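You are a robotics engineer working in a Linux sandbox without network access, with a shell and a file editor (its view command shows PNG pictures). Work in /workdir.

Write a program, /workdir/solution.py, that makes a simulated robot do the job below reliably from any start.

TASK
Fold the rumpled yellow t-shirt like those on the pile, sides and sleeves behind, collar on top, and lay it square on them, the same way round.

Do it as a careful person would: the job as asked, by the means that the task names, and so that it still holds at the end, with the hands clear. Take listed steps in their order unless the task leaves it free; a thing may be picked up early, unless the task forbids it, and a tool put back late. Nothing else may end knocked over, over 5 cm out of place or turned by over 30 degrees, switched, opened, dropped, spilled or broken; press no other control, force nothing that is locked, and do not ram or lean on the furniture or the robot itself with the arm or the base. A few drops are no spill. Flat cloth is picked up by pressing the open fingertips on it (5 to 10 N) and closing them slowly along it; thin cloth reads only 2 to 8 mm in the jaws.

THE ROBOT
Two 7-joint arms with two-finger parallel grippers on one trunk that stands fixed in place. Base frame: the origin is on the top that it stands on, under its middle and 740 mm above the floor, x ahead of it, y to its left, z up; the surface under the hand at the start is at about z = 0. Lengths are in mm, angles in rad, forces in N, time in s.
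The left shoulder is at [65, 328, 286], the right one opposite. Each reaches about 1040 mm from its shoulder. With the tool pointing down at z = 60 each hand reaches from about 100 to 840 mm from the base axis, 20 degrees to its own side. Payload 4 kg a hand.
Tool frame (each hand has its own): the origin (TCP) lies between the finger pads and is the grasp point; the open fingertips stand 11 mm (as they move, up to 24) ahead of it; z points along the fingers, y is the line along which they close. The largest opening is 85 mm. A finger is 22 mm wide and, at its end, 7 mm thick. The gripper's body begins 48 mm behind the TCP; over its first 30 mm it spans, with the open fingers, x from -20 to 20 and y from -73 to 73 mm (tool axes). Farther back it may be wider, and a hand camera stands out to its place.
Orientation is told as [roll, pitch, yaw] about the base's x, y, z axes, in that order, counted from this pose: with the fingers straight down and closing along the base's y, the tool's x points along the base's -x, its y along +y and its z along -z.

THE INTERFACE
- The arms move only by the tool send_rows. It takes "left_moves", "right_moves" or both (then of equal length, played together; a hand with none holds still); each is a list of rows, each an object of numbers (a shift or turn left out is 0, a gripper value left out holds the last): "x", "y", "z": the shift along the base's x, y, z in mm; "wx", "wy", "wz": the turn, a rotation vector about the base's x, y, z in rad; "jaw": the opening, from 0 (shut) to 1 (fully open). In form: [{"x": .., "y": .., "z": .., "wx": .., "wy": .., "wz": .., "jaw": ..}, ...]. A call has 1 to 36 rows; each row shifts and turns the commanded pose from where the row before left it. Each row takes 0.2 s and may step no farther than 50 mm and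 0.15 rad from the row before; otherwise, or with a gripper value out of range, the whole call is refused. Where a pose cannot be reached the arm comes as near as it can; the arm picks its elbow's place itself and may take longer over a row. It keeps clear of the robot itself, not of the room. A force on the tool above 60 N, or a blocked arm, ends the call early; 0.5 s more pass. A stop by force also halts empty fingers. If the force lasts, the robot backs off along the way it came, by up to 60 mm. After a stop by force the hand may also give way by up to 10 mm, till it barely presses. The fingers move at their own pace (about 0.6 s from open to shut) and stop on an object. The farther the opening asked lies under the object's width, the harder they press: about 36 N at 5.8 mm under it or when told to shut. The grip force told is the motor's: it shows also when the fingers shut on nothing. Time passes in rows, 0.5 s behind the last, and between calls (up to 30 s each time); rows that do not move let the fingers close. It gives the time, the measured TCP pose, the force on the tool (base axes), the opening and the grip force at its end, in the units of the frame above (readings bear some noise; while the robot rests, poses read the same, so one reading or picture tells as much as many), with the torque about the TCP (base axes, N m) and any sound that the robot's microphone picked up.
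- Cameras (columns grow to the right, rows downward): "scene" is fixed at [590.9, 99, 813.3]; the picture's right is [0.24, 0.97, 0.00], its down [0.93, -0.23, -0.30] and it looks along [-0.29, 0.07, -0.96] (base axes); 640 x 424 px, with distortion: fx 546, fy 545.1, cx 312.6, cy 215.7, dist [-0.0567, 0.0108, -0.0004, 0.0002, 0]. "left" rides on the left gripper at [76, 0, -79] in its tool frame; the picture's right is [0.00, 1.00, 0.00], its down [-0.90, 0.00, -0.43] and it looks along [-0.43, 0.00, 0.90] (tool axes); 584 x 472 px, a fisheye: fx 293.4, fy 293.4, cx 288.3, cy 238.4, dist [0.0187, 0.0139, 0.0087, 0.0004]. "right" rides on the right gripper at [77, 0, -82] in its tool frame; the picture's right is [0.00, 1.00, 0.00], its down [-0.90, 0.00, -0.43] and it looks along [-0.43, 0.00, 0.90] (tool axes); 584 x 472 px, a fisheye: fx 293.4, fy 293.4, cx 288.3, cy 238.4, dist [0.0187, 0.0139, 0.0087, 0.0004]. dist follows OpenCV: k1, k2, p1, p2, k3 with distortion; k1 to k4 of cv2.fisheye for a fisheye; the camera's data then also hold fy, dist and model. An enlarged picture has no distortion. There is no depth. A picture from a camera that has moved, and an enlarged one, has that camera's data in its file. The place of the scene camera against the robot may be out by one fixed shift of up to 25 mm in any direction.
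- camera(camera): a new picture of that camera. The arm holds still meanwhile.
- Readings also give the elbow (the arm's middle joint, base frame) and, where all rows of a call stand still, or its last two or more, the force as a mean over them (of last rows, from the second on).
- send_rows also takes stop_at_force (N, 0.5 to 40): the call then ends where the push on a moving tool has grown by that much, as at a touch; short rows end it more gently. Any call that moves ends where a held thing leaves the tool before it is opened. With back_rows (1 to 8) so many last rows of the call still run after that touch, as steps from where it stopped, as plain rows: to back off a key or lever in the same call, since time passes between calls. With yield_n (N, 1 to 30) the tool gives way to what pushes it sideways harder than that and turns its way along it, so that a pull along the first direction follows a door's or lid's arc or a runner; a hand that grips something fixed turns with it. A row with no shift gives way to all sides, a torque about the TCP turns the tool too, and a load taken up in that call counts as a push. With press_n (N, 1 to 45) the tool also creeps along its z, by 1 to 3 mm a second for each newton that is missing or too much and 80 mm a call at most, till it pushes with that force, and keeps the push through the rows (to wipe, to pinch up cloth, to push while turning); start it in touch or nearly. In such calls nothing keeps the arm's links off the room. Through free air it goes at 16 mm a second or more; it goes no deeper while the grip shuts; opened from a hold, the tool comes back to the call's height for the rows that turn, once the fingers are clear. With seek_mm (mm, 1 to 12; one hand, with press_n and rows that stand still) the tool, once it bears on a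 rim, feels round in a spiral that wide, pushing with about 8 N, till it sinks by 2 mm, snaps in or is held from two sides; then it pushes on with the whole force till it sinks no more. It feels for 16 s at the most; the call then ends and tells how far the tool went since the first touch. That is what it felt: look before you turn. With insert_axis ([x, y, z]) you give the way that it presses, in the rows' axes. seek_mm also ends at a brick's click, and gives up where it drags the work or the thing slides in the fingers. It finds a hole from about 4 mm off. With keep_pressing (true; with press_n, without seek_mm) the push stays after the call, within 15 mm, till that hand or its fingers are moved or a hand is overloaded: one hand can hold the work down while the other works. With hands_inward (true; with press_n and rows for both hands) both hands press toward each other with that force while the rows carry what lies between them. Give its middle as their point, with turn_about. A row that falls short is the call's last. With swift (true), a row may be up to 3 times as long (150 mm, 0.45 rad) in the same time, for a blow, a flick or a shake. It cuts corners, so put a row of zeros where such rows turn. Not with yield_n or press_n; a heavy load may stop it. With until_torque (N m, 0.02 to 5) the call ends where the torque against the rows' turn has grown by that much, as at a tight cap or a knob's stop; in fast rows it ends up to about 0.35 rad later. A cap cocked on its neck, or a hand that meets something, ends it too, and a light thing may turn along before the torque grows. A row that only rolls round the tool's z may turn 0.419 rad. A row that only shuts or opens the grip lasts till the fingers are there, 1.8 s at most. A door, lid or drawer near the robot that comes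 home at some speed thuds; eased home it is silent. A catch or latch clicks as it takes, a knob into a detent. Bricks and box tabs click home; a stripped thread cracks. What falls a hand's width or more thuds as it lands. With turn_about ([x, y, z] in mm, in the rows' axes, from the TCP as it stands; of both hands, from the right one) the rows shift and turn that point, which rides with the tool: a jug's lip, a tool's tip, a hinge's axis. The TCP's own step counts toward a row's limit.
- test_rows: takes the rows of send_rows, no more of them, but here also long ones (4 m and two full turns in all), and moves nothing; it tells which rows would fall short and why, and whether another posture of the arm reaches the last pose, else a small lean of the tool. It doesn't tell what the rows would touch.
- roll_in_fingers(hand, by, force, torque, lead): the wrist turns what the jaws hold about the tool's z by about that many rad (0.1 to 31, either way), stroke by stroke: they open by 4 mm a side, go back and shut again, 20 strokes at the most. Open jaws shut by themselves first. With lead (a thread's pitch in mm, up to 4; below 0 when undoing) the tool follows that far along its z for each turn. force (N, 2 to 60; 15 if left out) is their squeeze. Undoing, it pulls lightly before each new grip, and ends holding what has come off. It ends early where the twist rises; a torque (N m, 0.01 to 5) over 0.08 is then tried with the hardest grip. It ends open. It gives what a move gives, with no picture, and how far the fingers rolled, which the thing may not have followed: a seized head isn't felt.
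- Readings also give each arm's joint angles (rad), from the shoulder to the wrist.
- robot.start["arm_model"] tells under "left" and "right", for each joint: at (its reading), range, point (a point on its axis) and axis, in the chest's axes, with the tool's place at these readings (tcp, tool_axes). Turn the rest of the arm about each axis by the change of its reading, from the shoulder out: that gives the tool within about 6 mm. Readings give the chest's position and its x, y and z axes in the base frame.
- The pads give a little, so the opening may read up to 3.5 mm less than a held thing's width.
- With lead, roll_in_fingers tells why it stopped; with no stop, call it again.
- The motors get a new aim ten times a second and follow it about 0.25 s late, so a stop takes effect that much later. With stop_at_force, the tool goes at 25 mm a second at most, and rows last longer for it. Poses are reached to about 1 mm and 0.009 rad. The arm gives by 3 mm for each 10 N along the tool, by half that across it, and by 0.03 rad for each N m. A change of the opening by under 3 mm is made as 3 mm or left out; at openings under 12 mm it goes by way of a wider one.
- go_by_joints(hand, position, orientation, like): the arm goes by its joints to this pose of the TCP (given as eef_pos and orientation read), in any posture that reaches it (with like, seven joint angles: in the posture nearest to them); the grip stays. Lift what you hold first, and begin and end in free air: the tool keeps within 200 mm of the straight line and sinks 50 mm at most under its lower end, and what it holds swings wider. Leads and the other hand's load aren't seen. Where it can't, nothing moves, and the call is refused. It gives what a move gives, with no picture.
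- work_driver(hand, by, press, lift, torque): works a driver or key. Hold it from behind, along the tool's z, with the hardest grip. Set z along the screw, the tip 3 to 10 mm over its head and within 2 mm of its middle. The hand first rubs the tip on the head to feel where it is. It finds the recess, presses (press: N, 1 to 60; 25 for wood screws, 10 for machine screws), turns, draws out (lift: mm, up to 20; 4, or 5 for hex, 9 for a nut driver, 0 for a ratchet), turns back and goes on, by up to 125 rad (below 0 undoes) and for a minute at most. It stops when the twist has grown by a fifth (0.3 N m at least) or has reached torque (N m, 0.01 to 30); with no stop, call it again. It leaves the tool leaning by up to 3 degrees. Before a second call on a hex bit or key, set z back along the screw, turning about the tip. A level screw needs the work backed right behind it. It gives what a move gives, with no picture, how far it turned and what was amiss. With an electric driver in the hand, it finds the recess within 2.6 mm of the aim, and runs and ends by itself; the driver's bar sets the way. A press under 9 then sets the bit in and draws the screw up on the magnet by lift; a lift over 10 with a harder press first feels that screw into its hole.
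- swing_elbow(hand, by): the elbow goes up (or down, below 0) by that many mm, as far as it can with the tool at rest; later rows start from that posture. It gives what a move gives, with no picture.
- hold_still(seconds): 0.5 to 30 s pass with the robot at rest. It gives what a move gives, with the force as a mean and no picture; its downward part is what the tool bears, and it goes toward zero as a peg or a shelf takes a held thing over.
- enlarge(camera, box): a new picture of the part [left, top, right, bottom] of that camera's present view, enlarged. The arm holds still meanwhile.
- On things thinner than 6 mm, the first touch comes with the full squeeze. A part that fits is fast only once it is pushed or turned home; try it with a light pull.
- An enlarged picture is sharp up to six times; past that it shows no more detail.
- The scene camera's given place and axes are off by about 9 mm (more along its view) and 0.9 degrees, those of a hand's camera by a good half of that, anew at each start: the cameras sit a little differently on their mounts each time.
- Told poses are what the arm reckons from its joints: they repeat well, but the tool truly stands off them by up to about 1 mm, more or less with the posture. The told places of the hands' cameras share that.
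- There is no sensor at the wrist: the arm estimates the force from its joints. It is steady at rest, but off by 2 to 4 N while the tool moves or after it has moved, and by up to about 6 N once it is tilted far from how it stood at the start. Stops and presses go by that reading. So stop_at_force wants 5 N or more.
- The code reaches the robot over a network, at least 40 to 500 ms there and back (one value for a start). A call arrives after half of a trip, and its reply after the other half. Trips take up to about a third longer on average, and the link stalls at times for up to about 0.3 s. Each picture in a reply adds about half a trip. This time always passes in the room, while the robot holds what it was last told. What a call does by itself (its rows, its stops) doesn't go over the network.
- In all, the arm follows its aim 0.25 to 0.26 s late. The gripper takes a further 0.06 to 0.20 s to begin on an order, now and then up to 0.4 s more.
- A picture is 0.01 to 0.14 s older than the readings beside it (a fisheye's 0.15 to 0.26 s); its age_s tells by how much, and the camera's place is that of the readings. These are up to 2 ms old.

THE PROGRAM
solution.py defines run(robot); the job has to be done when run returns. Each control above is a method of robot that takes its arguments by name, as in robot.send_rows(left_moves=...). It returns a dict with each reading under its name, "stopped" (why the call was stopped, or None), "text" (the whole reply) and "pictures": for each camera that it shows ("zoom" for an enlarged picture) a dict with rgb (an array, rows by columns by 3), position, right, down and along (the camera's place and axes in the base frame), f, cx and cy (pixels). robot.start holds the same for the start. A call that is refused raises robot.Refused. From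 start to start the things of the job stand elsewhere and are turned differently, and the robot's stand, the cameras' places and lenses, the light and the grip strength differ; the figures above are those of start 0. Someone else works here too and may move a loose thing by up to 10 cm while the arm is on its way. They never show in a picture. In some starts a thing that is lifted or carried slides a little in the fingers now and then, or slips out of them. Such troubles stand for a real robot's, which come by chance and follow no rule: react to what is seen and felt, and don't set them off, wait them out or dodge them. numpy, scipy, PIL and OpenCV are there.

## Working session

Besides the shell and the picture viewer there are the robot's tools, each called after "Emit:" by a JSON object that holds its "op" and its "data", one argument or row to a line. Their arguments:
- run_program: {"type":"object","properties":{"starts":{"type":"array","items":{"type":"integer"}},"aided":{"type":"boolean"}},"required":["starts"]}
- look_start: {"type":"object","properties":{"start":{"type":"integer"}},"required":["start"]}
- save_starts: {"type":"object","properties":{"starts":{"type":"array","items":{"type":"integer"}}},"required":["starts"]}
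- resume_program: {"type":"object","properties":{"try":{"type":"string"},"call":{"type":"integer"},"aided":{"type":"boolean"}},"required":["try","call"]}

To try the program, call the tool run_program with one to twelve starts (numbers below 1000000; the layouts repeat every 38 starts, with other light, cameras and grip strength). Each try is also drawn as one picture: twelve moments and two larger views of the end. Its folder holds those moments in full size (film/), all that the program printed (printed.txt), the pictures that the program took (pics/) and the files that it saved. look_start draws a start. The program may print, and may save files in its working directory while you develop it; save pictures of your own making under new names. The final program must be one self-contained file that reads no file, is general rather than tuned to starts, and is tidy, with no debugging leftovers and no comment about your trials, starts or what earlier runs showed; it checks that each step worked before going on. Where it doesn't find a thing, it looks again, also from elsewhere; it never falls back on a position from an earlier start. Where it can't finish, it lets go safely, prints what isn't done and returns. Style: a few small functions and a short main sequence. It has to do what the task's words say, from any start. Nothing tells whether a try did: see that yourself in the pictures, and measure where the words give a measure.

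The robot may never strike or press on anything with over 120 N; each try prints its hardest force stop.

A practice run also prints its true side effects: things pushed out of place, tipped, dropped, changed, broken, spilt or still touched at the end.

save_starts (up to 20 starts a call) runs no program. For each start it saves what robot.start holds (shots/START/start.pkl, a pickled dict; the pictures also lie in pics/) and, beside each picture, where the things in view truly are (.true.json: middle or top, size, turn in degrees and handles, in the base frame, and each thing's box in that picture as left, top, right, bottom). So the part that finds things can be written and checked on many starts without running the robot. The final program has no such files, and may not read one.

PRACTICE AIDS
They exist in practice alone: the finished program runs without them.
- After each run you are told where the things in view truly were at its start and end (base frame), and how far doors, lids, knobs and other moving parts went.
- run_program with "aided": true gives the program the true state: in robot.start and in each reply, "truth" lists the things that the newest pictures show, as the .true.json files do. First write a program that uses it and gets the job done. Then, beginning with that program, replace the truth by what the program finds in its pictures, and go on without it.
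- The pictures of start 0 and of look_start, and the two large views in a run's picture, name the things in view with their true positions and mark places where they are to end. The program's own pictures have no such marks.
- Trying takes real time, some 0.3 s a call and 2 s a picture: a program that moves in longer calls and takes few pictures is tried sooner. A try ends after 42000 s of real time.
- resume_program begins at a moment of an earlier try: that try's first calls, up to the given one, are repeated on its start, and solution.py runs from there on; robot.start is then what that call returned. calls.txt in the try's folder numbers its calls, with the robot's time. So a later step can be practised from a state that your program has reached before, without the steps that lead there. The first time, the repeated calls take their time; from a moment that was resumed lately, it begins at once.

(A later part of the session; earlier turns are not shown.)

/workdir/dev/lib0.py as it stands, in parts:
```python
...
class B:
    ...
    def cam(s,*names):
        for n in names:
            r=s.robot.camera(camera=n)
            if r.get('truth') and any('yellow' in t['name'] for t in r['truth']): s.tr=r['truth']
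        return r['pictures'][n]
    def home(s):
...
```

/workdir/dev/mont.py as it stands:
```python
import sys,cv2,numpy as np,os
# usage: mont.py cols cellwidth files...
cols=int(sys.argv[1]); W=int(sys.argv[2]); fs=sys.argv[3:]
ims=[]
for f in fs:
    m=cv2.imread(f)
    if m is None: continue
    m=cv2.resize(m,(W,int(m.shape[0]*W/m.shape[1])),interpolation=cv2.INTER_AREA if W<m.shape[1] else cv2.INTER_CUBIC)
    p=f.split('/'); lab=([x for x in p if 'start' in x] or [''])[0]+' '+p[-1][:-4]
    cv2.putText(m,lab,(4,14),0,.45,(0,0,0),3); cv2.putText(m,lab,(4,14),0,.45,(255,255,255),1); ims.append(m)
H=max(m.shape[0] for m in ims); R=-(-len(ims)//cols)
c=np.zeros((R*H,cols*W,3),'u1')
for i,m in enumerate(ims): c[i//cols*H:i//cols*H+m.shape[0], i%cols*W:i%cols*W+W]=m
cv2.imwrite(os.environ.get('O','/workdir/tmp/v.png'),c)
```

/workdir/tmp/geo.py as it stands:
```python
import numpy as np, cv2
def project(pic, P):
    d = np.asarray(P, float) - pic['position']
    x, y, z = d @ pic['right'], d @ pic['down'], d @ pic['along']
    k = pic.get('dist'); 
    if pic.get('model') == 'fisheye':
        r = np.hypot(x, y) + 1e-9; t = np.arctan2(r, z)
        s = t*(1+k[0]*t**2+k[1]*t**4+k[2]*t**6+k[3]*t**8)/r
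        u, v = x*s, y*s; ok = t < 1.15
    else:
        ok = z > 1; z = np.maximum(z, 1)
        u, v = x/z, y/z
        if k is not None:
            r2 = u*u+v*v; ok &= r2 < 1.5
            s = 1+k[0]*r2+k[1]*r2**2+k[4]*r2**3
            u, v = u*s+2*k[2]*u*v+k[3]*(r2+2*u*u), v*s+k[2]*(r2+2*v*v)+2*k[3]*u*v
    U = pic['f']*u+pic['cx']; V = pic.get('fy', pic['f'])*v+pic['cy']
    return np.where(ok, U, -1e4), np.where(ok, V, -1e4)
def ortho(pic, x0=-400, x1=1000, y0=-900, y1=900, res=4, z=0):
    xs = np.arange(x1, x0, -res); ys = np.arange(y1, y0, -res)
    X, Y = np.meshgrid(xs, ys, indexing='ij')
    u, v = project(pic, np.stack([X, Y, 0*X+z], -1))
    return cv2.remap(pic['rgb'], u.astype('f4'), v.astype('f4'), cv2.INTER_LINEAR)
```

Emit:
{"op": "run_program", "data": {
  "starts": [1,7,9,17,30,35,36,4],
  "aided": true
}}

```text
start 1: the program ran to its end; ended at 83 s after 35 calls; force stops 0; side effects: none; picture: runs/005_start1/film.png
truly, at the start (base frame, mm): yellow t-shirt middle [508.0, -63.0, 32.0], its own corners (two of the hem, then the upper outer ends) [[428.0, -61.0, 1.0], [501.0, -59.0, 1.0], [550.0, -165.0, 1.0], [459.0, 18.0, 1.0]], the middle of its top edge [590.0, -92.0, 5.0], 21% lying open; folded green t-shirt middle [537.0, 327.0, 31.0], turned 91.0 degrees; folded blue t-shirt middle [526.0, 334.0, 10.0], turned 89.0 degrees
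truly, at the end (base frame, mm): yellow t-shirt middle [547.0, -61.0, 24.0], its own corners (two of the hem, then the upper outer ends) [[464.0, 41.0, 2.0], [593.0, -188.0, 46.0], [579.0, -273.0, 1.0], [534.0, 119.0, 13.0]], the middle of its top edge [542.0, -79.0, 2.0], 23% lying open; folded green t-shirt middle [537.0, 327.0, 31.0], turned 91.0 degrees
[-0.3, -1.1, -0.1], 85.2) ([390.4, -460.4, 449.7], [1.2, 0.9, -0.1], 85.2)
    own [[468.0, 155.0, 2.0], [468.0, -166.0, 2.0], [296.0, -198.0, 1.0], [241.0, 166.0, 14.0]] neck [336.0, -19.0, 6.0] open 0.58 top 36.0
approach t 50.1 real 385 None ([462.6, 138.5, 29.8], [0.1, 0.0, 1.8], 38.4) ([462.4, -149.0, 30.1], [0.1, 1.3, -0.1], 38.7)
    own [[469.0, 155.0, 2.0], [468.0, -166.0, 2.0], [296.0, -198.0, 1.0], [241.0, 166.0, 14.0]] neck [336.0, -19.0, 6.0] open 0.58 top 36.0
pinch t 62.4 real 560 None ([463.7, 137.9, 26.5], [-0.9, -0.3, 7.0], 3.3) ([462.5, -148.9, 26.0], [-1.3, -0.5, 6.8], 2.7)
    own [[464.0, 154.0, 2.0], [464.0, -164.0, 1.0], [302.0, -211.0, 1.0], [258.0, 177.0, 15.0]] neck [347.0, -21.0, 6.0] open 0.58 top 37.0
    q [[0.328, 0.735, -0.166, 1.847, 0.197, 0.578, 0.955], [-0.08, 0.895, -0.791, 1.855, 0.894, 0.787, 0.368]]
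w 289.0
go t 65.7 real 596 None ([419.4, 85.2, 467.5], [-1.3, -0.6, 1.4], 3.3) ([419.6, -204.8, 465.6], [1.2, 1.9, -0.3], 2.7)
    own [[420.0, 101.0, 443.0], [420.0, -219.0, 441.0], [405.0, -273.0, 103.0], [415.0, 100.0, 123.0]] neck [434.0, -60.0, 41.0] open 0.13 top 457.0
go t 70.0 real 638 None ([533.2, 85.7, 458.7], [-0.2, -1.0, 1.9], 3.3) ([573.1, -204.6, 456.0], [0.2, -0.4, 0.3], 2.7)
    TEXT ['left hand out of reach, approached as far as the arm can: row 4 (row 4: joint 6 at its end (1 is at the shoulder); short by 39.0 mm and 0.0 rad)']
    own [[534.0, 101.0, 434.0], [574.0, -219.0, 431.0], [556.0, -274.0, 94.0], [542.0, 104.0, 116.0]] neck [541.0, -60.0, 31.0] open 0.14 top 448.0
go t 75.2 real 662 None ([225.9, 84.5, 65.9], [2.1, -1.2, 3.3], 34.5) ([236.0, -203.4, 72.7], [-0.4, 0.0, -0.8], 33.6)
    TEXT ['right hand out of reach, approached as far as the arm can: row 12 (row 12: joint 4 at its end (1 is at the shoulder); short by 10.0 mm and 0.0 rad)']
    own [[464.0, 41.0, 2.0], [593.0, -188.0, 46.0], [579.0, -273.0, 1.0], [534.0, 119.0, 13.0]] neck [542.0, -79.0, 2.0] open 0.23 top 67.0
look t 79.5 real 666 None ([420.3, 89.1, 450.9], [-0.3, -0.4, 1.4], 85.2) ([419.3, -210.8, 450.7], [0.0, 0.7, -0.5], 84.9)
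    own [[464.0, 41.0, 2.0], [593.0, -188.0, 46.0], [579.0, -273.0, 1.0], [534.0, 119.0, 13.0]] neck [542.0, -79.0, 2.0] open 0.23 top 67.0
look t 82.8 real 670 None ([389.9, 338.7, 449.6], [-0.4, -0.4, 0.4], 85.2) ([390.2, -459.3, 449.6], [0.5, 1.7, -0.8], 84.9)
    own [[464.0, 41.0, 2.0], [593.0, -188.0, 46.0], [579.0, -273.0, 1.0], [534.0, 119.0, 13.0]] neck [542.0, -79.0, 2.0] open 0.23 top 67.0

start 7: the program ran to its end; ended at 78 s after 34 calls; force stops 0; side effects: none; picture: runs/005_start7/film.png
truly, at the start (base frame, mm): yellow t-shirt middle [540.0, -66.0, 32.0], its own corners (two of the hem, then the upper outer ends) [[463.0, -88.0, 1.0], [533.0, -64.0, 1.0], [609.0, -152.0, 1.0], [470.0, -3.0, 1.0]], the middle of its top edge [627.0, -70.0, 5.0], 21% lying open; folded green t-shirt middle [537.0, 326.0, 31.0], turned 91.0 degrees; folded blue t-shirt middle [526.0, 334.0, 10.0], turned 89.0 degrees
truly, at the end (base frame, mm): yellow t-shirt middle [548.0, -29.0, 21.0], its own corners (two of the hem, then the upper outer ends) [[590.0, 107.0, 28.0], [638.0, -136.0, 13.0], [535.0, -231.0, 13.0], [533.0, 126.0, 3.0]], the middle of its top edge [514.0, -57.0, 3.0], 30% lying open; folded green t-shirt middle [537.0, 326.0, 31.0], turned 91.0 degrees
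.6], 85.1) ([390.0, -460.0, 449.0], [-1.5, -1.1, 0.3], 84.7)
    own [[330.0, 107.0, 2.0], [341.0, -203.0, 12.0], [610.0, -267.0, 8.0], [602.0, 141.0, 12.0]] neck [507.0, -49.0, 2.0] open 0.69 top 39.0
approach t 51.0 real 422 None ([336.4, 92.1, 31.0], [0.3, -0.6, 0.5], 38.7) ([345.9, -186.4, 30.0], [-0.7, -1.7, -1.2], 38.5)
    own [[330.0, 107.0, 2.0], [341.0, -207.0, 8.0], [610.0, -267.0, 8.0], [602.0, 141.0, 12.0]] neck [507.0, -49.0, 2.0] open 0.69 top 38.0
pinch t 58.5 real 531 None ([337.6, 91.2, 25.9], [0.2, 0.3, 6.8], 2.9) ([348.9, -185.4, 26.1], [0.5, -1.8, 7.0], 2.4)
    own [[335.0, 105.0, 1.0], [350.0, -200.0, 9.0], [610.0, -267.0, 8.0], [602.0, 141.0, 12.0]] neck [501.0, -48.0, 2.0] open 0.67 top 36.0
    q [[0.581, 0.639, -0.178, 2.126, 0.288, 0.394, 0.546], [0.382, 0.588, -0.101, 2.269, 0.195, 0.283, 0.953]]
w 278.195099896823
go t 61.9 real 571 None ([419.2, 79.9, 466.5], [-0.3, 0.9, -1.9], 2.9) ([417.7, -200.2, 466.4], [-0.9, -2.1, -2.4], 2.4)
    own [[418.0, 94.0, 442.0], [419.0, -215.0, 450.0], [415.0, -229.0, 104.0], [430.0, 114.0, 112.0]] neck [414.0, -65.0, 32.0] open 0.14 top 462.0
go t 65.4 real 607 None ([534.0, 80.0, 457.2], [-0.9, 0.4, 0.2], 2.9) ([573.1, -199.8, 455.7], [-1.5, -1.7, 0.5], 2.4)
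    TEXT ['left hand out of reach, approached as far as the arm can: row 4 (row 4: joint 6 at its end (1 is at the shoulder); short by 39.0 mm and 0.0 rad)']
    own [[532.0, 94.0, 432.0], [574.0, -215.0, 439.0], [569.0, -231.0, 93.0], [546.0, 122.0, 105.0]] neck [539.0, -65.0, 22.0] open 0.13 top 451.0
go t 69.4 real 632 None ([225.1, 78.8, 66.0], [1.2, -1.3, 0.5], 33.7) ([234.6, -198.7, 73.9], [0.7, -1.8, 0.6], 34.3)
    TEXT ['right hand out of reach, approached as far as the arm can: row 12 (row 12: joint 4 at its end (1 is at the shoulder); short by 10.0 mm and 0.0 rad)']
    own [[590.0, 107.0, 28.0], [638.0, -136.0, 13.0], [535.0, -231.0, 13.0], [533.0, 126.0, 3.0]] neck [514.0, -57.0, 3.0] open 0.3 top 69.0
look t 74.0 real 636 None ([420.7, 90.0, 450.1], [-0.6, 0.1, -0.2], 85.1) ([420.4, -209.8, 449.6], [-2.2, -2.6, -1.1], 85.1)
    own [[590.0, 107.0, 28.0], [638.0, -136.0, 13.0], [535.0, -231.0, 13.0], [533.0, 126.0, 3.0]] neck [514.0, -57.0, 3.0] open 0.3 top 69.0
look t 77.0 real 640 None ([389.9, 341.0, 450.7], [1.6, -1.0, 0.2], 85.1) ([389.6, -460.6, 450.8], [-1.0, -0.6, 0.1], 85.1)
    own [[590.0, 107.0, 28.0], [638.0, -136.0, 13.0], [535.0, -231.0, 13.0], [533.0, 126.0, 3.0]] neck [514.0, -57.0, 3.0] open 0.3 top 69.0

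start 9: the program ran to its end; ended at 77 s after 31 calls; force stops 0; side effects: none; picture: runs/005_start9/film.png
truly, at the start (base frame, mm): yellow t-shirt middle [413.0, 35.0, 32.0], its own corners (two of the hem, then the upper outer ends) [[336.0, 19.0, 1.0], [406.0, 38.0, 1.0], [478.0, -54.0, 1.0], [347.0, 103.0, 1.0]], the middle of its top edge [500.0, 26.0, 5.0], 21% lying open; folded green t-shirt middle [487.0, 377.0, 31.0], turned 91.0 degrees; folded blue t-shirt middle [476.0, 384.0, 10.0], turned 89.0 degrees
truly, at the end (base frame, mm): yellow t-shirt middle [558.0, -59.0, 23.0], its own corners (two of the hem, then the upper outer ends) [[527.0, 86.0, 53.0], [531.0, -211.0, 35.0], [593.0, -225.0, 1.0], [527.0, 136.0, 1.0]], the middle of its top edge [541.0, -67.0, 2.0], 24% lying open; folded green t-shirt middle [487.0, 377.0, 31.0], turned 91.0 degrees
0, 0.6, 0.5], 84.9) ([390.7, -460.3, 450.1], [-0.2, 1.3, -1.1], 85.2)
    own [[452.0, 139.0, 7.0], [515.0, -172.0, 2.0], [285.0, -278.0, 7.0], [243.0, 146.0, 3.0]] neck [354.0, -63.0, 6.0] open 0.63 top 34.0
approach t 48.5 real 319 None ([448.2, 121.8, 30.9], [1.2, 1.4, -0.2], 38.4) ([506.2, -157.9, 30.4], [-1.6, 0.0, -1.3], 38.7)
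    own [[451.0, 139.0, 7.0], [515.0, -172.0, 2.0], [285.0, -278.0, 7.0], [243.0, 146.0, 3.0]] neck [354.0, -63.0, 6.0] open 0.63 top 34.0
pinch t 56.9 real 419 None ([448.4, 121.9, 26.7], [-2.6, 1.6, 6.8], 3.3) ([506.8, -158.0, 27.3], [-2.4, -0.8, 6.3], 7.2)
    own [[446.0, 135.0, 10.0], [510.0, -172.0, 3.0], [291.0, -278.0, 7.0], [253.0, 147.0, 3.0]] neck [366.0, -62.0, 6.0] open 0.61 top 33.0
    q [[0.363, 0.726, -0.182, 1.871, 0.216, 0.562, 0.693], [0.061, 0.838, -0.49, 1.721, 0.559, 0.731, 0.929]]
w 285.3168763239674
go t 60.2 real 458 None ([419.3, 83.2, 465.8], [1.3, 1.1, 0.3], 3.3) ([419.9, -203.3, 466.0], [-1.6, 0.9, -3.1], 2.4)
    own [[417.0, 95.0, 449.0], [423.0, -215.0, 441.0], [442.0, -218.0, 93.0], [437.0, 116.0, 117.0]] neck [436.0, -54.0, 41.0] open 0.13 top 461.0
go t 63.6 real 501 None ([534.2, 82.8, 456.9], [0.0, 0.5, -0.3], 3.3) ([573.8, -203.0, 455.3], [-1.1, 1.8, -3.1], 2.4)
    TEXT ['left hand out of reach, approached as far as the arm can: row 4 (row 4: joint 6 at its end (1 is at the shoulder); short by 39.0 mm and 0.0 rad)']
    own [[532.0, 95.0, 440.0], [576.0, -214.0, 430.0], [592.0, -206.0, 82.0], [554.0, 114.0, 108.0]] neck [549.0, -51.0, 30.0] open 0.14 top 452.0
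go t 67.9 real 529 None ([226.0, 83.9, 67.3], [0.2, 1.0, 2.7], 33.9) ([234.0, -203.2, 73.4], [0.5, 1.0, -2.3], 34.5)
    TEXT ['right hand out of reach, approached as far as the arm can: row 12 (row 12: joint 4 at its end (1 is at the shoulder); short by 10.0 mm and 0.0 rad)']
    own [[527.0, 86.0, 53.0], [531.0, -211.0, 35.0], [593.0, -225.0, 1.0], [527.0, 136.0, 1.0]] neck [541.0, -67.0, 2.0] open 0.24 top 72.0
look t 72.6 real 533 None ([419.9, 90.3, 448.9], [-0.7, 0.7, 0.4], 85.2) ([419.7, -209.9, 449.6], [-2.7, -0.4, -3.5], 85.2)
    own [[527.0, 86.0, 53.0], [531.0, -211.0, 35.0], [593.0, -225.0, 1.0], [527.0, 136.0, 1.0]] neck [541.0, -67.0, 2.0] open 0.24 top 72.0
look t 76.3 real 538 None ([389.5, 338.8, 449.6], [-0.1, 0.5, 0.5], 85.2) ([390.4, -458.7, 449.9], [-1.6, 0.0, -2.2], 85.2)
    own [[527.0, 86.0, 53.0], [531.0, -211.0, 35.0], [593.0, -225.0, 1.0], [527.0, 136.0, 1.0]] neck [541.0, -67.0, 2.0] open 0.24 top 72.0

start 17: the program ran to its end; ended at 76 s after 31 calls; force stops 0; side effects: none; picture: runs/005_start17/film.png
truly, at the start (base frame, mm): yellow t-shirt middle [461.0, -48.0, 32.0], its own corners (two of the hem, then the upper outer ends) [[387.0, -20.0, 1.0], [457.0, -42.0, 1.0], [466.0, -158.0, 1.0], [443.0, 45.0, 1.0]], the middle of its top edge [529.0, -103.0, 5.0], 21% lying open; folded green t-shirt middle [487.0, 377.0, 31.0], turned 91.0 degrees; folded blue t-shirt middle [476.0, 384.0, 10.0], turned 89.0 degrees
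truly, at the end (base frame, mm): yellow t-shirt middle [550.0, -58.0, 16.0], its own corners (two of the hem, then the upper outer ends) [[438.0, 89.0, 2.0], [494.0, -173.0, 2.0], [569.0, -252.0, 3.0], [515.0, 113.0, 11.0]], the middle of its top edge [586.0, -77.0, 1.0], 35% lying open; folded green t-shirt middle [487.0, 377.0, 31.0], turned 91.0 degrees
 -0.1], 85.2) ([390.0, -459.2, 449.9], [0.5, 0.2, 0.6], 84.8)
    own [[321.0, 109.0, 2.0], [352.0, -205.0, 10.0], [617.0, -249.0, 1.0], [598.0, 152.0, 8.0]] neck [504.0, -36.0, 2.0] open 0.68 top 35.0
approach t 51.5 real 417 None ([328.3, 93.8, 30.2], [1.3, -0.3, -0.6], 38.9) ([356.6, -189.0, 30.4], [0.3, -0.8, -0.7], 38.4)
    own [[322.0, 109.0, 3.0], [352.0, -207.0, 9.0], [617.0, -249.0, 1.0], [598.0, 152.0, 8.0]] neck [504.0, -36.0, 2.0] open 0.68 top 35.0
pinch t 58.8 real 526 None ([329.9, 93.2, 26.1], [2.9, -1.4, 6.6], 3.1) ([357.3, -189.3, 26.0], [1.3, -0.9, 7.1], 3.1)
    own [[328.0, 110.0, 6.0], [358.0, -198.0, 11.0], [619.0, -252.0, 1.0], [598.0, 153.0, 8.0]] neck [498.0, -35.0, 2.0] open 0.68 top 32.0
    q [[0.593, 0.628, -0.166, 2.152, 0.265, 0.37, 0.494], [0.353, 0.593, -0.115, 2.253, 0.225, 0.293, 1.009]]
w 283.5265440497835
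go t 62.0 real 561 None ([418.0, 82.8, 466.3], [0.6, -0.5, -0.9], 3.1) ([419.2, -202.3, 467.2], [-1.0, -1.0, 1.4], 2.9)
    own [[416.0, 100.0, 447.0], [420.0, -211.0, 452.0], [414.0, -247.0, 103.0], [403.0, 109.0, 113.0]] neck [418.0, -67.0, 30.0] open 0.16 top 460.0
go t 64.4 real 584 None ([535.5, 82.2, 456.8], [-0.5, 0.0, -2.3], 3.1) ([573.4, -202.0, 455.7], [-0.5, -0.5, -0.2], 2.9)
    TEXT ['left hand out of reach, approached as far as the arm can: row 4 (row 4: joint 6 at its end (1 is at the shoulder); short by 38.0 mm and 0.0 rad)']
    own [[533.0, 100.0, 437.0], [574.0, -211.0, 441.0], [555.0, -252.0, 92.0], [516.0, 112.0, 105.0]] neck [532.0, -67.0, 20.0] open 0.14 top 448.0
go t 69.1 real 602 None ([225.6, 82.7, 66.5], [0.5, -0.3, 0.1], 34.4) ([235.3, -201.5, 74.4], [-1.7, -0.4, -0.1], 34.0)
    TEXT ['right hand out of reach, approached as far as the arm can: row 12 (row 12: joint 4 at its end (1 is at the shoulder); short by 10.0 mm and 0.0 rad)']
    own [[438.0, 89.0, 2.0], [494.0, -173.0, 2.0], [569.0, -252.0, 3.0], [515.0, 113.0, 11.0]] neck [586.0, -77.0, 1.0] open 0.35 top 55.0
look t 73.5 real 606 None ([419.5, 89.5, 449.7], [-0.8, 0.1, -0.9], 85.2) ([420.5, -210.1, 448.7], [-2.3, 0.0, -1.2], 85.2)
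    own [[438.0, 89.0, 2.0], [494.0, -173.0, 2.0], [569.0, -252.0, 3.0], [515.0, 113.0, 11.0]] neck [586.0, -77.0, 1.0] open 0.35 top 55.0
look t 76.2 real 610 None ([390.4, 339.3, 450.1], [-0.4, -1.2, -0.1], 85.2) ([390.1, -459.2, 450.0], [0.5, -0.4, -0.9], 85.2)
    own [[438.0, 89.0, 2.0], [494.0, -173.0, 2.0], [569.0, -252.0, 3.0], [515.0, 113.0, 11.0]] neck [586.0, -77.0, 1.0] open 0.35 top 55.0

start 30: the program ran to its end; ended at 82 s after 31 calls; force stops 0; side effects: none; picture: runs/005_start30/film.png
truly, at the start (base frame, mm): yellow t-shirt middle [526.0, 23.0, 32.0], its own corners (two of the hem, then the upper outer ends) [[448.0, 10.0, 1.0], [519.0, 26.0, 1.0], [586.0, -69.0, 1.0], [463.0, 94.0, 1.0]], the middle of its top edge [612.0, 10.0, 5.0], 21% lying open; folded green t-shirt middle [487.0, 377.0, 31.0], turned 91.0 degrees; folded blue t-shirt middle [476.0, 384.0, 10.0], turned 89.0 degrees
truly, at the end (base frame, mm): yellow t-shirt middle [433.0, -59.0, 4.0], its own corners (two of the hem, then the upper outer ends) [[655.0, 99.0, 2.0], [655.0, -215.0, 10.0], [352.0, -229.0, 1.0], [343.0, 116.0, 9.0]], the middle of its top edge [235.0, -63.0, 2.0], 95% lying open; folded green t-shirt middle [487.0, 377.0, 31.0], turned 91.0 degrees
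.0
look t 44.4 real 406 None ([419.4, 89.8, 449.5], [-1.1, 1.4, -0.1], 85.2) ([419.8, -209.5, 450.7], [-1.3, -0.3, -0.3], 85.2)
    own [[458.0, 142.0, 2.0], [519.0, -166.0, 2.0], [291.0, -275.0, 1.0], [239.0, 143.0, 4.0]] neck [366.0, -50.0, 6.0] open 0.63 top 31.0
look t 47.6 real 411 None ([390.8, 339.3, 449.4], [-0.6, 0.4, -0.2], 85.2) ([390.9, -460.0, 449.4], [-0.6, -1.4, -0.2], 85.2)
    own [[458.0, 142.0, 2.0], [519.0, -166.0, 2.0], [291.0, -275.0, 1.0], [239.0, 143.0, 4.0]] neck [366.0, -50.0, 6.0] open 0.63 top 31.0
approach t 53.3 real 425 None ([455.1, 125.9, 30.9], [-0.8, 0.9, 1.4], 38.8) ([509.1, -153.6, 29.7], [0.3, -0.9, -1.4], 38.4)
    own [[458.0, 143.0, 2.0], [520.0, -165.0, 2.0], [291.0, -275.0, 1.0], [239.0, 143.0, 4.0]] neck [366.0, -50.0, 6.0] open 0.63 top 31.0
pinch t 61.2 real 534 None ([455.3, 124.7, 25.7], [-1.4, 1.1, 7.2], 3.1) ([509.6, -152.4, 26.2], [-1.6, -0.6, 7.9], 3.1)
    own [[455.0, 140.0, 1.0], [512.0, -165.0, 2.0], [303.0, -274.0, 1.0], [246.0, 146.0, 5.0]] neck [380.0, -49.0, 6.0] open 0.62 top 31.0
    q [[0.387, 0.728, -0.126, 1.861, 0.154, 0.557, 0.763], [0.009, 0.873, -0.592, 1.712, 0.663, 0.761, 0.841]]
w 281.9824835878587
go t 64.6 real 573 None ([420.0, 82.6, 467.7], [-0.9, 0.1, -0.3], 2.8) ([419.1, -201.9, 466.0], [-0.2, 1.2, -1.6], 2.8)
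    own [[418.0, 98.0, 443.0], [422.0, -214.0, 442.0], [448.0, -231.0, 95.0], [430.0, 125.0, 120.0]] neck [433.0, -63.0, 35.0] open 0.14 top 455.0
go t 71.2 real 644 None ([640.3, 79.5, 36.1], [-1.1, 0.6, -0.9], 2.8) ([640.4, -200.7, 35.2], [-1.8, -0.9, -1.5], 2.8)
    own [[639.0, 94.0, 12.0], [643.0, -213.0, 11.0], [352.0, -229.0, 1.0], [343.0, 116.0, 9.0]] neck [235.0, -63.0, 2.0] open 0.94 top 33.0
go t 73.4 real 658 None ([640.1, 81.6, 32.6], [-0.4, 0.4, -0.3], 34.1) ([640.5, -200.6, 33.4], [-1.3, -0.5, -1.8], 34.1)
    own [[654.0, 99.0, 4.0], [655.0, -215.0, 10.0], [352.0, -229.0, 1.0], [343.0, 116.0, 9.0]] neck [235.0, -63.0, 2.0] open 0.95 top 33.0
look t 78.1 real 664 None ([420.5, 90.0, 449.5], [-0.2, -0.8, 0.0], 85.2) ([419.2, -210.9, 449.8], [-0.1, -1.0, -2.4], 85.2)
    own [[655.0, 99.0, 2.0], [655.0, -215.0, 10.0], [352.0, -229.0, 1.0], [343.0, 116.0, 9.0]] neck [235.0, -63.0, 2.0] open 0.95 top 33.0
look t 81.3 real 669 None ([390.5, 339.4, 450.1], [0.0, 0.9, 0.0], 85.2) ([389.3, -459.0, 449.7], [-0.4, -0.7, 0.0], 85.2)
    own [[655.0, 99.0, 2.0], [655.0, -215.0, 10.0], [352.0, -229.0, 1.0], [343.0, 116.0, 9.0]] neck [235.0, -63.0, 2.0] open 0.95 top 33.0

start 35: the program ran to its end; ended at 90 s after 31 calls; force stops 0; side effects: none; picture: runs/005_start35/film.png
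truly, at the start (base frame, mm): yellow t-shirt middle [512.0, 51.0, 32.0], its own corners (two of the hem, then the upper outer ends) [[433.0, 61.0, 1.0], [506.0, 56.0, 1.0], [543.0, -55.0, 1.0], [471.0, 137.0, 1.0]], the middle of its top edge [590.0, 14.0, 5.0], 21% lying open; folded green t-shirt middle [487.0, 377.0, 31.0], turned 91.0 degrees; folded blue t-shirt middle [476.0, 384.0, 10.0], turned 89.0 degrees
truly, at the end (base frame, mm): yellow t-shirt middle [432.0, -68.0, 5.0], its own corners (two of the hem, then the upper outer ends) [[643.0, 89.0, 17.0], [652.0, -213.0, 17.0], [327.0, -287.0, 7.0], [324.0, 131.0, 10.0]], the middle of its top edge [232.0, -78.0, 4.0], 94% lying open; folded green t-shirt middle [487.0, 377.0, 31.0], turned 91.0 degrees
9 top 35.0
look t 46.7 real 433 None ([419.5, 90.0, 449.7], [1.5, -0.8, 1.4], 85.0) ([420.2, -209.6, 448.7], [-1.0, -0.6, 0.8], 85.0)
    own [[323.0, 108.0, 2.0], [335.0, -202.0, 11.0], [607.0, -266.0, 7.0], [605.0, 137.0, 4.0]] neck [501.0, -48.0, 2.0] open 0.69 top 32.0
look t 50.5 real 439 None ([390.5, 339.1, 449.9], [-0.6, 1.3, 0.3], 85.0) ([391.1, -459.5, 450.0], [-1.0, 0.6, -0.7], 85.0)
    own [[323.0, 108.0, 2.0], [335.0, -202.0, 11.0], [607.0, -266.0, 7.0], [605.0, 137.0, 4.0]] neck [501.0, -48.0, 2.0] open 0.69 top 32.0
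approach t 55.7 real 446 None ([329.2, 93.2, 30.8], [-0.5, -0.6, 0.7], 37.8) ([338.9, -185.8, 30.0], [-0.2, 0.9, 0.8], 38.2)
    own [[323.0, 108.0, 2.0], [336.0, -204.0, 10.0], [607.0, -266.0, 7.0], [605.0, 137.0, 4.0]] neck [501.0, -48.0, 2.0] open 0.69 top 32.0
pinch t 67.7 real 580 None ([330.7, 92.1, 26.1], [-0.7, 1.1, 7.5], 2.3) ([341.1, -186.0, 26.0], [0.6, -0.3, 6.6], 2.3)
    own [[330.0, 105.0, 1.0], [342.0, -202.0, 7.0], [607.0, -267.0, 7.0], [605.0, 136.0, 5.0]] neck [497.0, -48.0, 2.0] open 0.69 top 31.0
    q [[0.602, 0.632, -0.164, 2.14, 0.274, 0.387, 0.541], [0.4, 0.581, -0.098, 2.293, 0.215, 0.265, 0.925]]
w 278.23217112349903
go t 71.1 real 614 None ([419.3, 79.5, 467.4], [1.1, -1.3, 1.3], 2.3) ([418.2, -199.7, 465.9], [-0.1, 0.5, -2.2], 2.3)
    own [[419.0, 93.0, 442.0], [419.0, -216.0, 447.0], [414.0, -252.0, 102.0], [419.0, 111.0, 108.0]] neck [424.0, -74.0, 25.0] open 0.17 top 455.0
go t 78.4 real 670 None ([640.1, 79.4, 34.1], [-1.4, -1.6, 0.4], 2.3) ([639.5, -199.2, 36.3], [-0.7, 0.0, -0.3], 2.3)
    own [[640.0, 93.0, 9.0], [640.0, -215.0, 17.0], [327.0, -287.0, 7.0], [324.0, 131.0, 10.0]] neck [232.0, -78.0, 5.0] open 0.91 top 31.0
go t 80.2 real 679 None ([640.1, 79.3, 34.2], [-1.3, -1.6, 0.4], 34.3) ([639.6, -199.2, 33.2], [0.1, 0.7, 0.2], 34.3)
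    own [[638.0, 91.0, 18.0], [641.0, -209.0, 21.0], [327.0, -287.0, 7.0], [324.0, 131.0, 10.0]] neck [232.0, -78.0, 4.0] open 0.93 top 30.0
look t 85.7 real 687 None ([418.7, 91.2, 450.7], [2.1, -0.3, 1.9], 85.0) ([421.2, -210.4, 450.3], [0.2, 1.2, -0.3], 85.0)
    own [[643.0, 89.0, 17.0], [652.0, -213.0, 17.0], [327.0, -287.0, 7.0], [324.0, 131.0, 10.0]] neck [232.0, -78.0, 4.0] open 0.94 top 30.0
look t 88.8 real 691 None ([389.5, 340.2, 449.7], [0.9, 0.3, 1.4], 85.0) ([389.1, -461.2, 449.1], [-1.0, 2.0, 0.1], 85.0)
    own [[643.0, 89.0, 17.0], [652.0, -213.0, 17.0], [327.0, -287.0, 7.0], [324.0, 131.0, 10.0]] neck [232.0, -78.0, 4.0] open 0.94 top 30.0

start 36: the program ran to its end; ended at 73 s after 31 calls; force stops 0; side effects: none; picture: runs/005_start36/film.png
truly, at the start (base frame, mm): yellow t-shirt middle [537.0, 57.0, 32.0], its own corners (two of the hem, then the upper outer ends) [[458.0, 56.0, 1.0], [531.0, 61.0, 1.0], [582.0, -44.0, 1.0], [486.0, 137.0, 1.0]], the middle of its top edge [620.0, 31.0, 5.0], 20% lying open; folded green t-shirt middle [487.0, 377.0, 31.0], turned 91.0 degrees; folded blue t-shirt middle [476.0, 384.0, 10.0], turned 89.0 degrees
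truly, at the end (base frame, mm): yellow t-shirt middle [433.0, -58.0, 4.0], its own corners (two of the hem, then the upper outer ends) [[658.0, 102.0, 3.0], [657.0, -218.0, 11.0], [355.0, -236.0, 1.0], [339.0, 112.0, 7.0]], the middle of its top edge [238.0, -60.0, 2.0], 96% lying open; folded green t-shirt middle [487.0, 377.0, 31.0], turned 91.0 degrees
61 top 34.0
look t 41.4 real 351 None ([419.1, 90.4, 449.4], [1.5, 0.5, -1.3], 85.2) ([419.8, -210.0, 450.2], [0.6, -0.8, 0.9], 85.2)
    own [[470.0, 152.0, 2.0], [499.0, -162.0, 2.0], [293.0, -245.0, 1.0], [243.0, 147.0, 17.0]] neck [356.0, -32.0, 6.0] open 0.61 top 34.0
look t 43.9 real 355 None ([390.0, 340.0, 450.1], [2.7, -0.6, -0.5], 85.2) ([389.4, -460.9, 450.1], [-0.1, 0.9, 0.5], 85.2)
    own [[470.0, 152.0, 2.0], [499.0, -162.0, 2.0], [293.0, -245.0, 1.0], [243.0, 147.0, 17.0]] neck [356.0, -32.0, 6.0] open 0.61 top 34.0
approach t 48.8 real 362 None ([465.6, 135.2, 29.9], [2.8, 1.8, -0.5], 38.4) ([491.5, -146.0, 29.8], [0.8, 0.1, 1.9], 38.4)
    own [[470.0, 152.0, 2.0], [499.0, -162.0, 2.0], [293.0, -245.0, 1.0], [243.0, 147.0, 17.0]] neck [356.0, -32.0, 6.0] open 0.61 top 34.0
pinch t 52.4 real 402 None ([465.9, 135.3, 26.2], [0.4, -0.6, 5.9], 3.3) ([492.2, -145.3, 26.2], [-1.1, -0.9, 7.4], 2.4)
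    own [[466.0, 152.0, 5.0], [494.0, -161.0, 2.0], [293.0, -249.0, 1.0], [258.0, 156.0, 16.0]] neck [367.0, -31.0, 6.0] open 0.61 top 34.0
    q [[0.344, 0.738, -0.148, 1.833, 0.176, 0.585, 0.881], [-0.056, 0.909, -0.744, 1.758, 0.827, 0.812, 0.567]]
w 283.3363283860583
go t 55.7 real 441 None ([418.9, 82.4, 465.8], [2.6, 1.1, -0.7], 2.7) ([419.2, -202.6, 467.6], [1.0, -0.3, -1.1], 2.4)
    own [[419.0, 100.0, 445.0], [421.0, -219.0, 443.0], [450.0, -238.0, 97.0], [429.0, 120.0, 108.0]] neck [436.0, -67.0, 36.0] open 0.13 top 458.0
go t 62.5 real 522 None ([640.4, 80.6, 35.1], [3.0, 1.6, 0.6], 2.7) ([639.9, -201.9, 34.0], [0.7, -1.5, 0.7], 2.4)
    own [[640.0, 98.0, 14.0], [642.0, -218.0, 10.0], [355.0, -236.0, 1.0], [339.0, 112.0, 7.0]] neck [238.0, -60.0, 2.0] open 0.94 top 29.0
go t 64.6 real 543 None ([639.9, 82.7, 33.0], [2.5, 1.1, 1.0], 33.9) ([639.9, -201.9, 34.1], [0.8, -1.5, 0.7], 34.5)
    own [[654.0, 100.0, 13.0], [657.0, -218.0, 11.0], [355.0, -236.0, 1.0], [339.0, 112.0, 7.0]] neck [238.0, -60.0, 2.0] open 0.96 top 29.0
look t 69.3 real 553 None ([420.2, 89.4, 450.1], [3.0, -0.1, -0.8], 85.2) ([420.8, -210.1, 449.4], [0.2, -1.2, 0.1], 84.9)
    own [[658.0, 102.0, 3.0], [657.0, -218.0, 11.0], [355.0, -236.0, 1.0], [339.0, 112.0, 7.0]] neck [238.0, -60.0, 2.0] open 0.96 top 29.0
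look t 72.4 real 558 None ([391.7, 339.9, 449.9], [1.2, 1.4, -0.7], 85.2) ([390.3, -459.8, 450.1], [1.7, 0.5, 1.4], 84.9)
    own [[658.0, 102.0, 3.0], [657.0, -218.0, 11.0], [355.0, -236.0, 1.0], [339.0, 112.0, 7.0]] neck [238.0, -60.0, 2.0] open 0.96 top 29.0

start 4: the program ran to its end; ended at 78 s after 31 calls; force stops 0; side effects: none; picture: runs/005_start4/film.png
truly, at the start (base frame, mm): yellow t-shirt middle [553.0, 59.0, 32.0], its own corners (two of the hem, then the upper outer ends) [[475.0, 44.0, 1.0], [546.0, 62.0, 1.0], [615.0, -32.0, 1.0], [488.0, 128.0, 1.0]], the middle of its top edge [639.0, 48.0, 5.0], 20% lying open; folded green t-shirt middle [587.0, 376.0, 31.0], turned 91.0 degrees; folded blue t-shirt middle [576.0, 384.0, 10.0], turned 89.0 degrees
truly, at the end (base frame, mm): yellow t-shirt middle [442.0, -62.0, 4.0], its own corners (two of the hem, then the upper outer ends) [[651.0, 89.0, 15.0], [658.0, -204.0, 20.0], [328.0, -298.0, 5.0], [328.0, 160.0, 11.0]], the middle of its top edge [246.0, -75.0, 2.0], 97% lying open
ok t 44.1 real 391 None ([421.0, 90.7, 448.9], [0.5, 0.2, -0.9], 85.1) ([419.9, -210.2, 450.0], [-0.6, -0.1, 0.5], 84.7)
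    own [[323.0, 111.0, 2.0], [344.0, -197.0, 12.0], [610.0, -260.0, 1.0], [598.0, 150.0, 11.0]] neck [500.0, -47.0, 2.0] open 0.68 top 29.0
look t 46.3 real 395 None ([389.0, 340.2, 450.3], [0.3, 1.3, -0.3], 85.1) ([389.9, -460.7, 450.1], [0.1, 0.9, -0.4], 84.7)
    own [[323.0, 111.0, 2.0], [344.0, -197.0, 12.0], [610.0, -260.0, 1.0], [598.0, 150.0, 11.0]] neck [500.0, -47.0, 2.0] open 0.68 top 29.0
approach t 50.7 real 402 None ([330.1, 94.9, 30.6], [-0.6, -0.9, -0.7], 38.8) ([348.4, -179.9, 30.6], [-0.2, 0.0, 0.9], 38.4)
    own [[324.0, 111.0, 2.0], [344.0, -198.0, 12.0], [610.0, -260.0, 1.0], [598.0, 150.0, 11.0]] neck [500.0, -47.0, 2.0] open 0.67 top 29.0
pinch t 58.5 real 513 None ([331.3, 94.6, 26.3], [0.9, 0.5, 6.6], 2.7) ([349.9, -179.5, 26.0], [1.8, 0.7, 6.9], 2.3)
    own [[331.0, 108.0, 4.0], [351.0, -197.0, 10.0], [611.0, -262.0, 1.0], [598.0, 149.0, 11.0]] neck [493.0, -47.0, 2.0] open 0.67 top 29.0
    q [[0.597, 0.628, -0.162, 2.149, 0.271, 0.379, 0.522], [0.4, 0.592, -0.105, 2.257, 0.209, 0.295, 0.955]]
w 276.71507899679926
go t 62.5 real 561 None ([419.1, 78.7, 467.4], [-0.6, -1.7, -1.2], 2.7) ([418.4, -198.8, 466.1], [-0.5, -0.3, -1.0], 2.3)
    own [[418.0, 93.0, 445.0], [419.0, -216.0, 451.0], [386.0, -242.0, 103.0], [392.0, 119.0, 116.0]] neck [402.0, -72.0, 35.0] open 0.13 top 463.0
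go t 68.4 real 626 None ([638.7, 78.8, 34.9], [-0.6, 0.5, -0.7], 2.7) ([639.7, -198.0, 34.7], [0.1, 0.0, -0.7], 2.3)
    own [[637.0, 92.0, 12.0], [640.0, -215.0, 20.0], [328.0, -298.0, 5.0], [328.0, 160.0, 11.0]] neck [246.0, -75.0, 2.0] open 0.91 top 31.0
go t 70.5 real 642 None ([640.5, 78.0, 33.7], [-0.6, -0.4, -1.0], 33.8) ([640.2, -198.9, 33.8], [0.7, 0.1, -0.2], 34.6)
    own [[644.0, 86.0, 16.0], [647.0, -210.0, 20.0], [328.0, -298.0, 5.0], [328.0, 160.0, 11.0]] neck [246.0, -75.0, 2.0] open 0.96 top 21.0
look t 74.8 real 653 None ([419.1, 91.0, 450.8], [1.2, -0.4, -0.3], 85.1) ([419.1, -209.8, 451.4], [0.3, -0.4, -0.4], 85.1)
    own [[651.0, 89.0, 15.0], [658.0, -204.0, 20.0], [328.0, -298.0, 5.0], [328.0, 160.0, 11.0]] neck [246.0, -75.0, 2.0] open 0.97 top 20.0
look t 77.6 real 657 None ([389.6, 339.9, 449.5], [0.1, 0.3, 0.4], 85.1) ([390.3, -459.6, 449.5], [-0.5, -0.2, -0.2], 85.1)
    own [[651.0, 89.0, 15.0], [658.0, -204.0, 20.0], [328.0, -298.0, 5.0], [328.0, 160.0, 11.0]] neck [246.0, -75.0, 2.0] open 0.97 top 20.0
```

```bash
cd /workdir/runs; ls -lad --time-style=full-iso 005*
```

```text
drwxr-xr-x 4 agent agent 4096 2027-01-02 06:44:08.836098197 +0000 005_start1
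drwxr-xr-x 4 agent agent 4096 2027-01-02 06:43:09.392095690 +0000 005_start17
drwxr-xr-x 4 agent agent 4096 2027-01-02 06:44:08.220098171 +0000 005_start30
drwxr-xr-x 4 agent agent 4096 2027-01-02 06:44:44.500099702 +0000 005_start35
drwxr-xr-x 4 agent agent 4096 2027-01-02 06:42:31.816094105 +0000 005_start36
drwxr-xr-x 4 agent agent 4096 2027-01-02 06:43:56.024097657 +0000 005_start4
drwxr-xr-x 4 agent agent 4096 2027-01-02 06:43:39.316096952 +0000 005_start7
drwxr-xr-x 4 agent agent 4096 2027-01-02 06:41:57.036092638 +0000 005_start9
```

```bash
cd /workdir; ls runs/005_start30/pics/*.png | xargs -n1 basename | tr '\n' ' '; echo; grep -v own runs/005_start1/printed.txt | sed -n 5,20p | cut -c1-200; for s in 9 17 30 35; do grep -A1 stretch runs/005_start$s/printed.txt | cut -c1-300; done
fs=""; for s in 30 35 36 4; do a=($(ls runs/005_start$s/pics/*scene.png)); fs="$fs ${a[3]} $(ls runs/005_start$s/pics/*zoom.png)"; done; python3 dev/mont.py 4 480 $fs
```

```text
000_left.png 000_right.png 000_scene.png 005_scene.png 012_scene.png 013_left.png 014_right.png 019_left.png 020_right.png 023_scene.png 029_scene.png 030_left.png 031_right.png 037_left.png 038_right.png 040_scene.png 041_zoom.png 
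approach t 19.4 real 19 None ([458.1, 20.8, 30.1], [0.4, -2.0, 2.2], 38.7) ([550.7, -167.0, 29.6], [0.0, 1.5, -0.9], 38.4)
pinch t 23.2 real 92 None ([459.0, 19.5, 29.2], [-1.3, -2.1, 6.4], 4.5) ([552.5, -165.3, 25.9], [0.4, 2.1, 6.7], 2.4)
    q [[0.635, 0.799, -0.04, 1.644, 0.051, 0.691, -1.25], [0.253, 0.829, -0.105, 1.595, 0.106, 0.71, -0.009]]
go t 26.2 real 147 None ([418.9, 112.3, 398.6], [-0.5, -1.4, 1.3], 3.9) ([418.0, -231.6, 396.3], [0.3, 0.6, -0.5], 2.4)
go t 27.1 real 160 None ([419.3, 129.8, 399.3], [-1.6, -2.5, 0.2], 3.9) ([419.8, -250.6, 399.9], [0.4, 0.1, -0.3], 2.4)
go t 28.0 real 173 None ([419.9, 139.8, 399.8], [0.3, -2.6, 0.4], 3.9) ([420.5, -258.9, 399.1], [-0.9, 1.7, -0.3], 2.4)
go t 28.9 real 188 None ([420.5, 147.0, 399.2], [-0.4, -4.0, 0.1], 3.9) ([419.7, -267.4, 400.9], [0.1, 4.3, -0.6], 2.4)
go t 29.8 real 204 None ([419.8, 153.4, 400.9], [0.6, -5.7, 0.9], 3.9) ([420.4, -273.7, 399.7], [-1.5, 7.7, -0.8], 2.4)
go t 30.7 real 219 None ([420.7, 160.9, 400.0], [1.4, -10.3, 1.7], 3.9) ([419.0, -280.5, 400.2], [-0.6, 10.8, -1.1], 2.4)
go t 37.4 real 332 None ([242.4, 151.9, 35.4], [0.9, -4.8, 1.7], 3.9) ([275.0, -273.6, 60.7], [-0.5, 6.5, -1.6], 2.4)
    TEXT ['right hand out of reach, approached as far as the arm can: row 17 (row 17: joint 4 at its end (1 is at the shoulder); short by 43.0 mm and 0.0 rad)']
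go t 38.8 real 356 None ([237.8, 153.4, 32.9], [0.6, -0.1, 1.3], 33.9) ([273.6, -274.4, 59.7], [0.8, 0.5, -0.8], 34.5)
    TEXT ['right hand out of reach, approached as far as the arm can: row 1 (row 1: joint 4 at its end (1 is at the shoulder); short by 43.0 mm and 0.0 rad)']
look t 42.8 real 372 None ([420.3, 90.7, 449.4], [-0.8, -1.2, 1.8], 85.2) ([420.2, -209.9, 450.0], [-0.6, 1.3, -1.6], 85.2)
look t 45.4 real 377 None ([389.2, 340.2, 449.6], [-0.3, -1.1, -0.1], 85.2) ([390.4, -460.4, 449.7], [1.2, 0.9, -0.1], 85.2)
approach t 50.1 real 385 None ([462.6, 138.5, 29.8], [0.1, 0.0, 1.8], 38.4) ([462.4, -149.0, 30.1], [0.1, 1.3, -0.1], 38.7)
stretch t 28.8 real 177 stopped in row 2 (left hand): the force on the tool changed by as much as was asked; the commanded pose now lies on the row's line, as far along as the tool got ([419.1, 152.1, 399.4], [0.5, -1.4, 0.0], 3.6) ([419.3, -273.0, 397.4], [-0.7, 4.4, -1.6], 3.3)
    TEXT ["stopped in row 2 (left hand): the force on the tool changed by as much as was asked; the commanded pose now lies on the row's line, as far along as the tool got"]
stretch t 33.4 real 279 stopped in row 2 (right hand): the force on the tool changed by as much as was asked; the commanded pose now lies on the row's line, as far along as the tool got ([419.4, 158.3, 398.5], [0.1, -4.5, -0.6], 5.5) ([419.3, -275.8, 398.9], [-0.9, 5.4, -0.3], 2.9)
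    TEXT ["stopped in row 2 (right hand): the force on the tool changed by as much as was asked; the commanded pose now lies on the row's line, as far along as the tool got"]
stretch t 34.1 real 283 stopped in row 2 (right hand): the force on the tool changed by as much as was asked; the commanded pose now lies on the row's line, as far along as the tool got ([419.1, 152.0, 397.8], [1.2, -3.2, -0.8], 2.8) ([419.5, -272.6, 397.3], [0.0, 4.4, -0.7], 3.1)
    TEXT ["stopped in row 2 (right hand): the force on the tool changed by as much as was asked; the commanded pose now lies on the row's line, as far along as the tool got"]
stretch t 34.7 real 287 stopped in row 2 (right hand): the force on the tool changed by as much as was asked; the commanded pose now lies on the row's line, as far along as the tool got ([419.5, 148.2, 397.3], [1.6, -3.7, 1.5], 3.1) ([419.3, -268.7, 396.8], [-1.1, 2.6, 0.3], 2.7)
    TEXT ["stopped in row 2 (right hand): the force on the tool changed by as much as was asked; the commanded pose now lies on the row's line, as far along as the tool got"]
```

View /workdir/tmp/v.png

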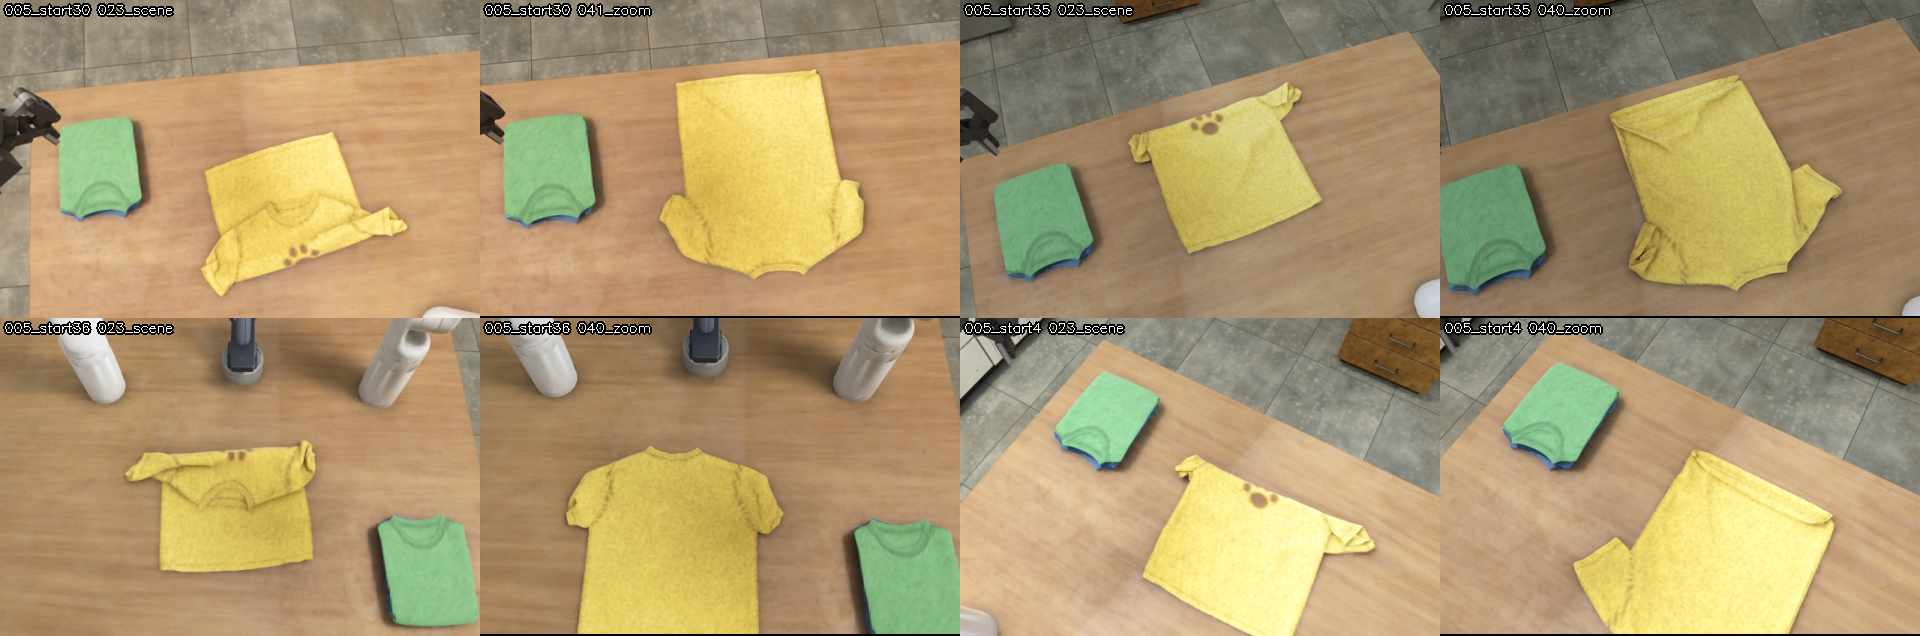

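```bash
cd /workdir; cat >> tmp/geo.py <<'E'
import json
def load(f):
    p=json.load(open(f[:-4]+'.json'))
    p={k:(np.array(v) if isinstance(v,list) else v) for k,v in p.items()}
    p['rgb']=cv2.imread(f)[...,::-1].copy(); return p
E
python3 - <<'E'
import sys,glob,re; sys.path.insert(0,'tmp')
from geo import *
import pickle
# colour stats
def feats(rgb):
    l=np.log(rgb.astype('f4')+8); return l[...,1]-l[...,2], l[...,0]-l[...,1]
H=np.zeros((400,400,3),'f4')
for i in range(38):
    d=pickle.load(open(f'shots/{i}/start.pkl','rb'))
    for k,c in enumerate(('scene','left','right')):
        a,b=feats(cv2.GaussianBlur(d['pictures'][c]['rgb'],(3,3),0))
        h,_,_=np.histogram2d(a.ravel(),b.ravel(),400,[[-.6,1.8],[-.8,.8]]); H[...,k]+=h
im=np.clip(np.log1p(H)/np.log1p(H.max())*330,0,255).astype('u1'); im=cv2.resize(im,(800,800))
for a in np.arange(-.4,1.8,.2): cv2.putText(im,f'{a:.1f}',(0,int((a+.6)/2.4*800)),0,.4,(0,255,255))
for b in np.arange(-.6,.8,.2): cv2.putText(im,f'{b:.1f}',(int((b+.8)/1.6*800),795),0,.4,(0,255,255))
outs=[]
for s in (30,35,36,4):
    run=f'runs/005_start{s}'
    own=eval(re.findall(r'own (\[\[.*?\]\])',open(run+'/printed.txt').read())[-1])
    ms=[]
    for c in ('left','right','scene'):
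        p=load(sorted(glob.glob(f'{run}/pics/*_{c}.png'))[-1])
        o=ortho(p,150,750,-360,240,1.5,z=3); a,b=feats(o); ms.append(((a-b>.45)&(b>-.1)).astype('u1')*255)
    m=np.dstack(ms).copy()
    for q in own: cv2.circle(m,(int((240-q[1])/1.5),int((750-q[0])/1.5)),3,(0,0,0),-1); cv2.circle(m,(int((240-q[1])/1.5),int((750-q[0])/1.5)),4,(0,128,255),1)
    outs.append(m)
cv2.imwrite('tmp/v.png',np.hstack([im,np.vstack([np.hstack(outs[:2]),np.hstack(outs[2:])])]))
E
```

```text
(no output)
```

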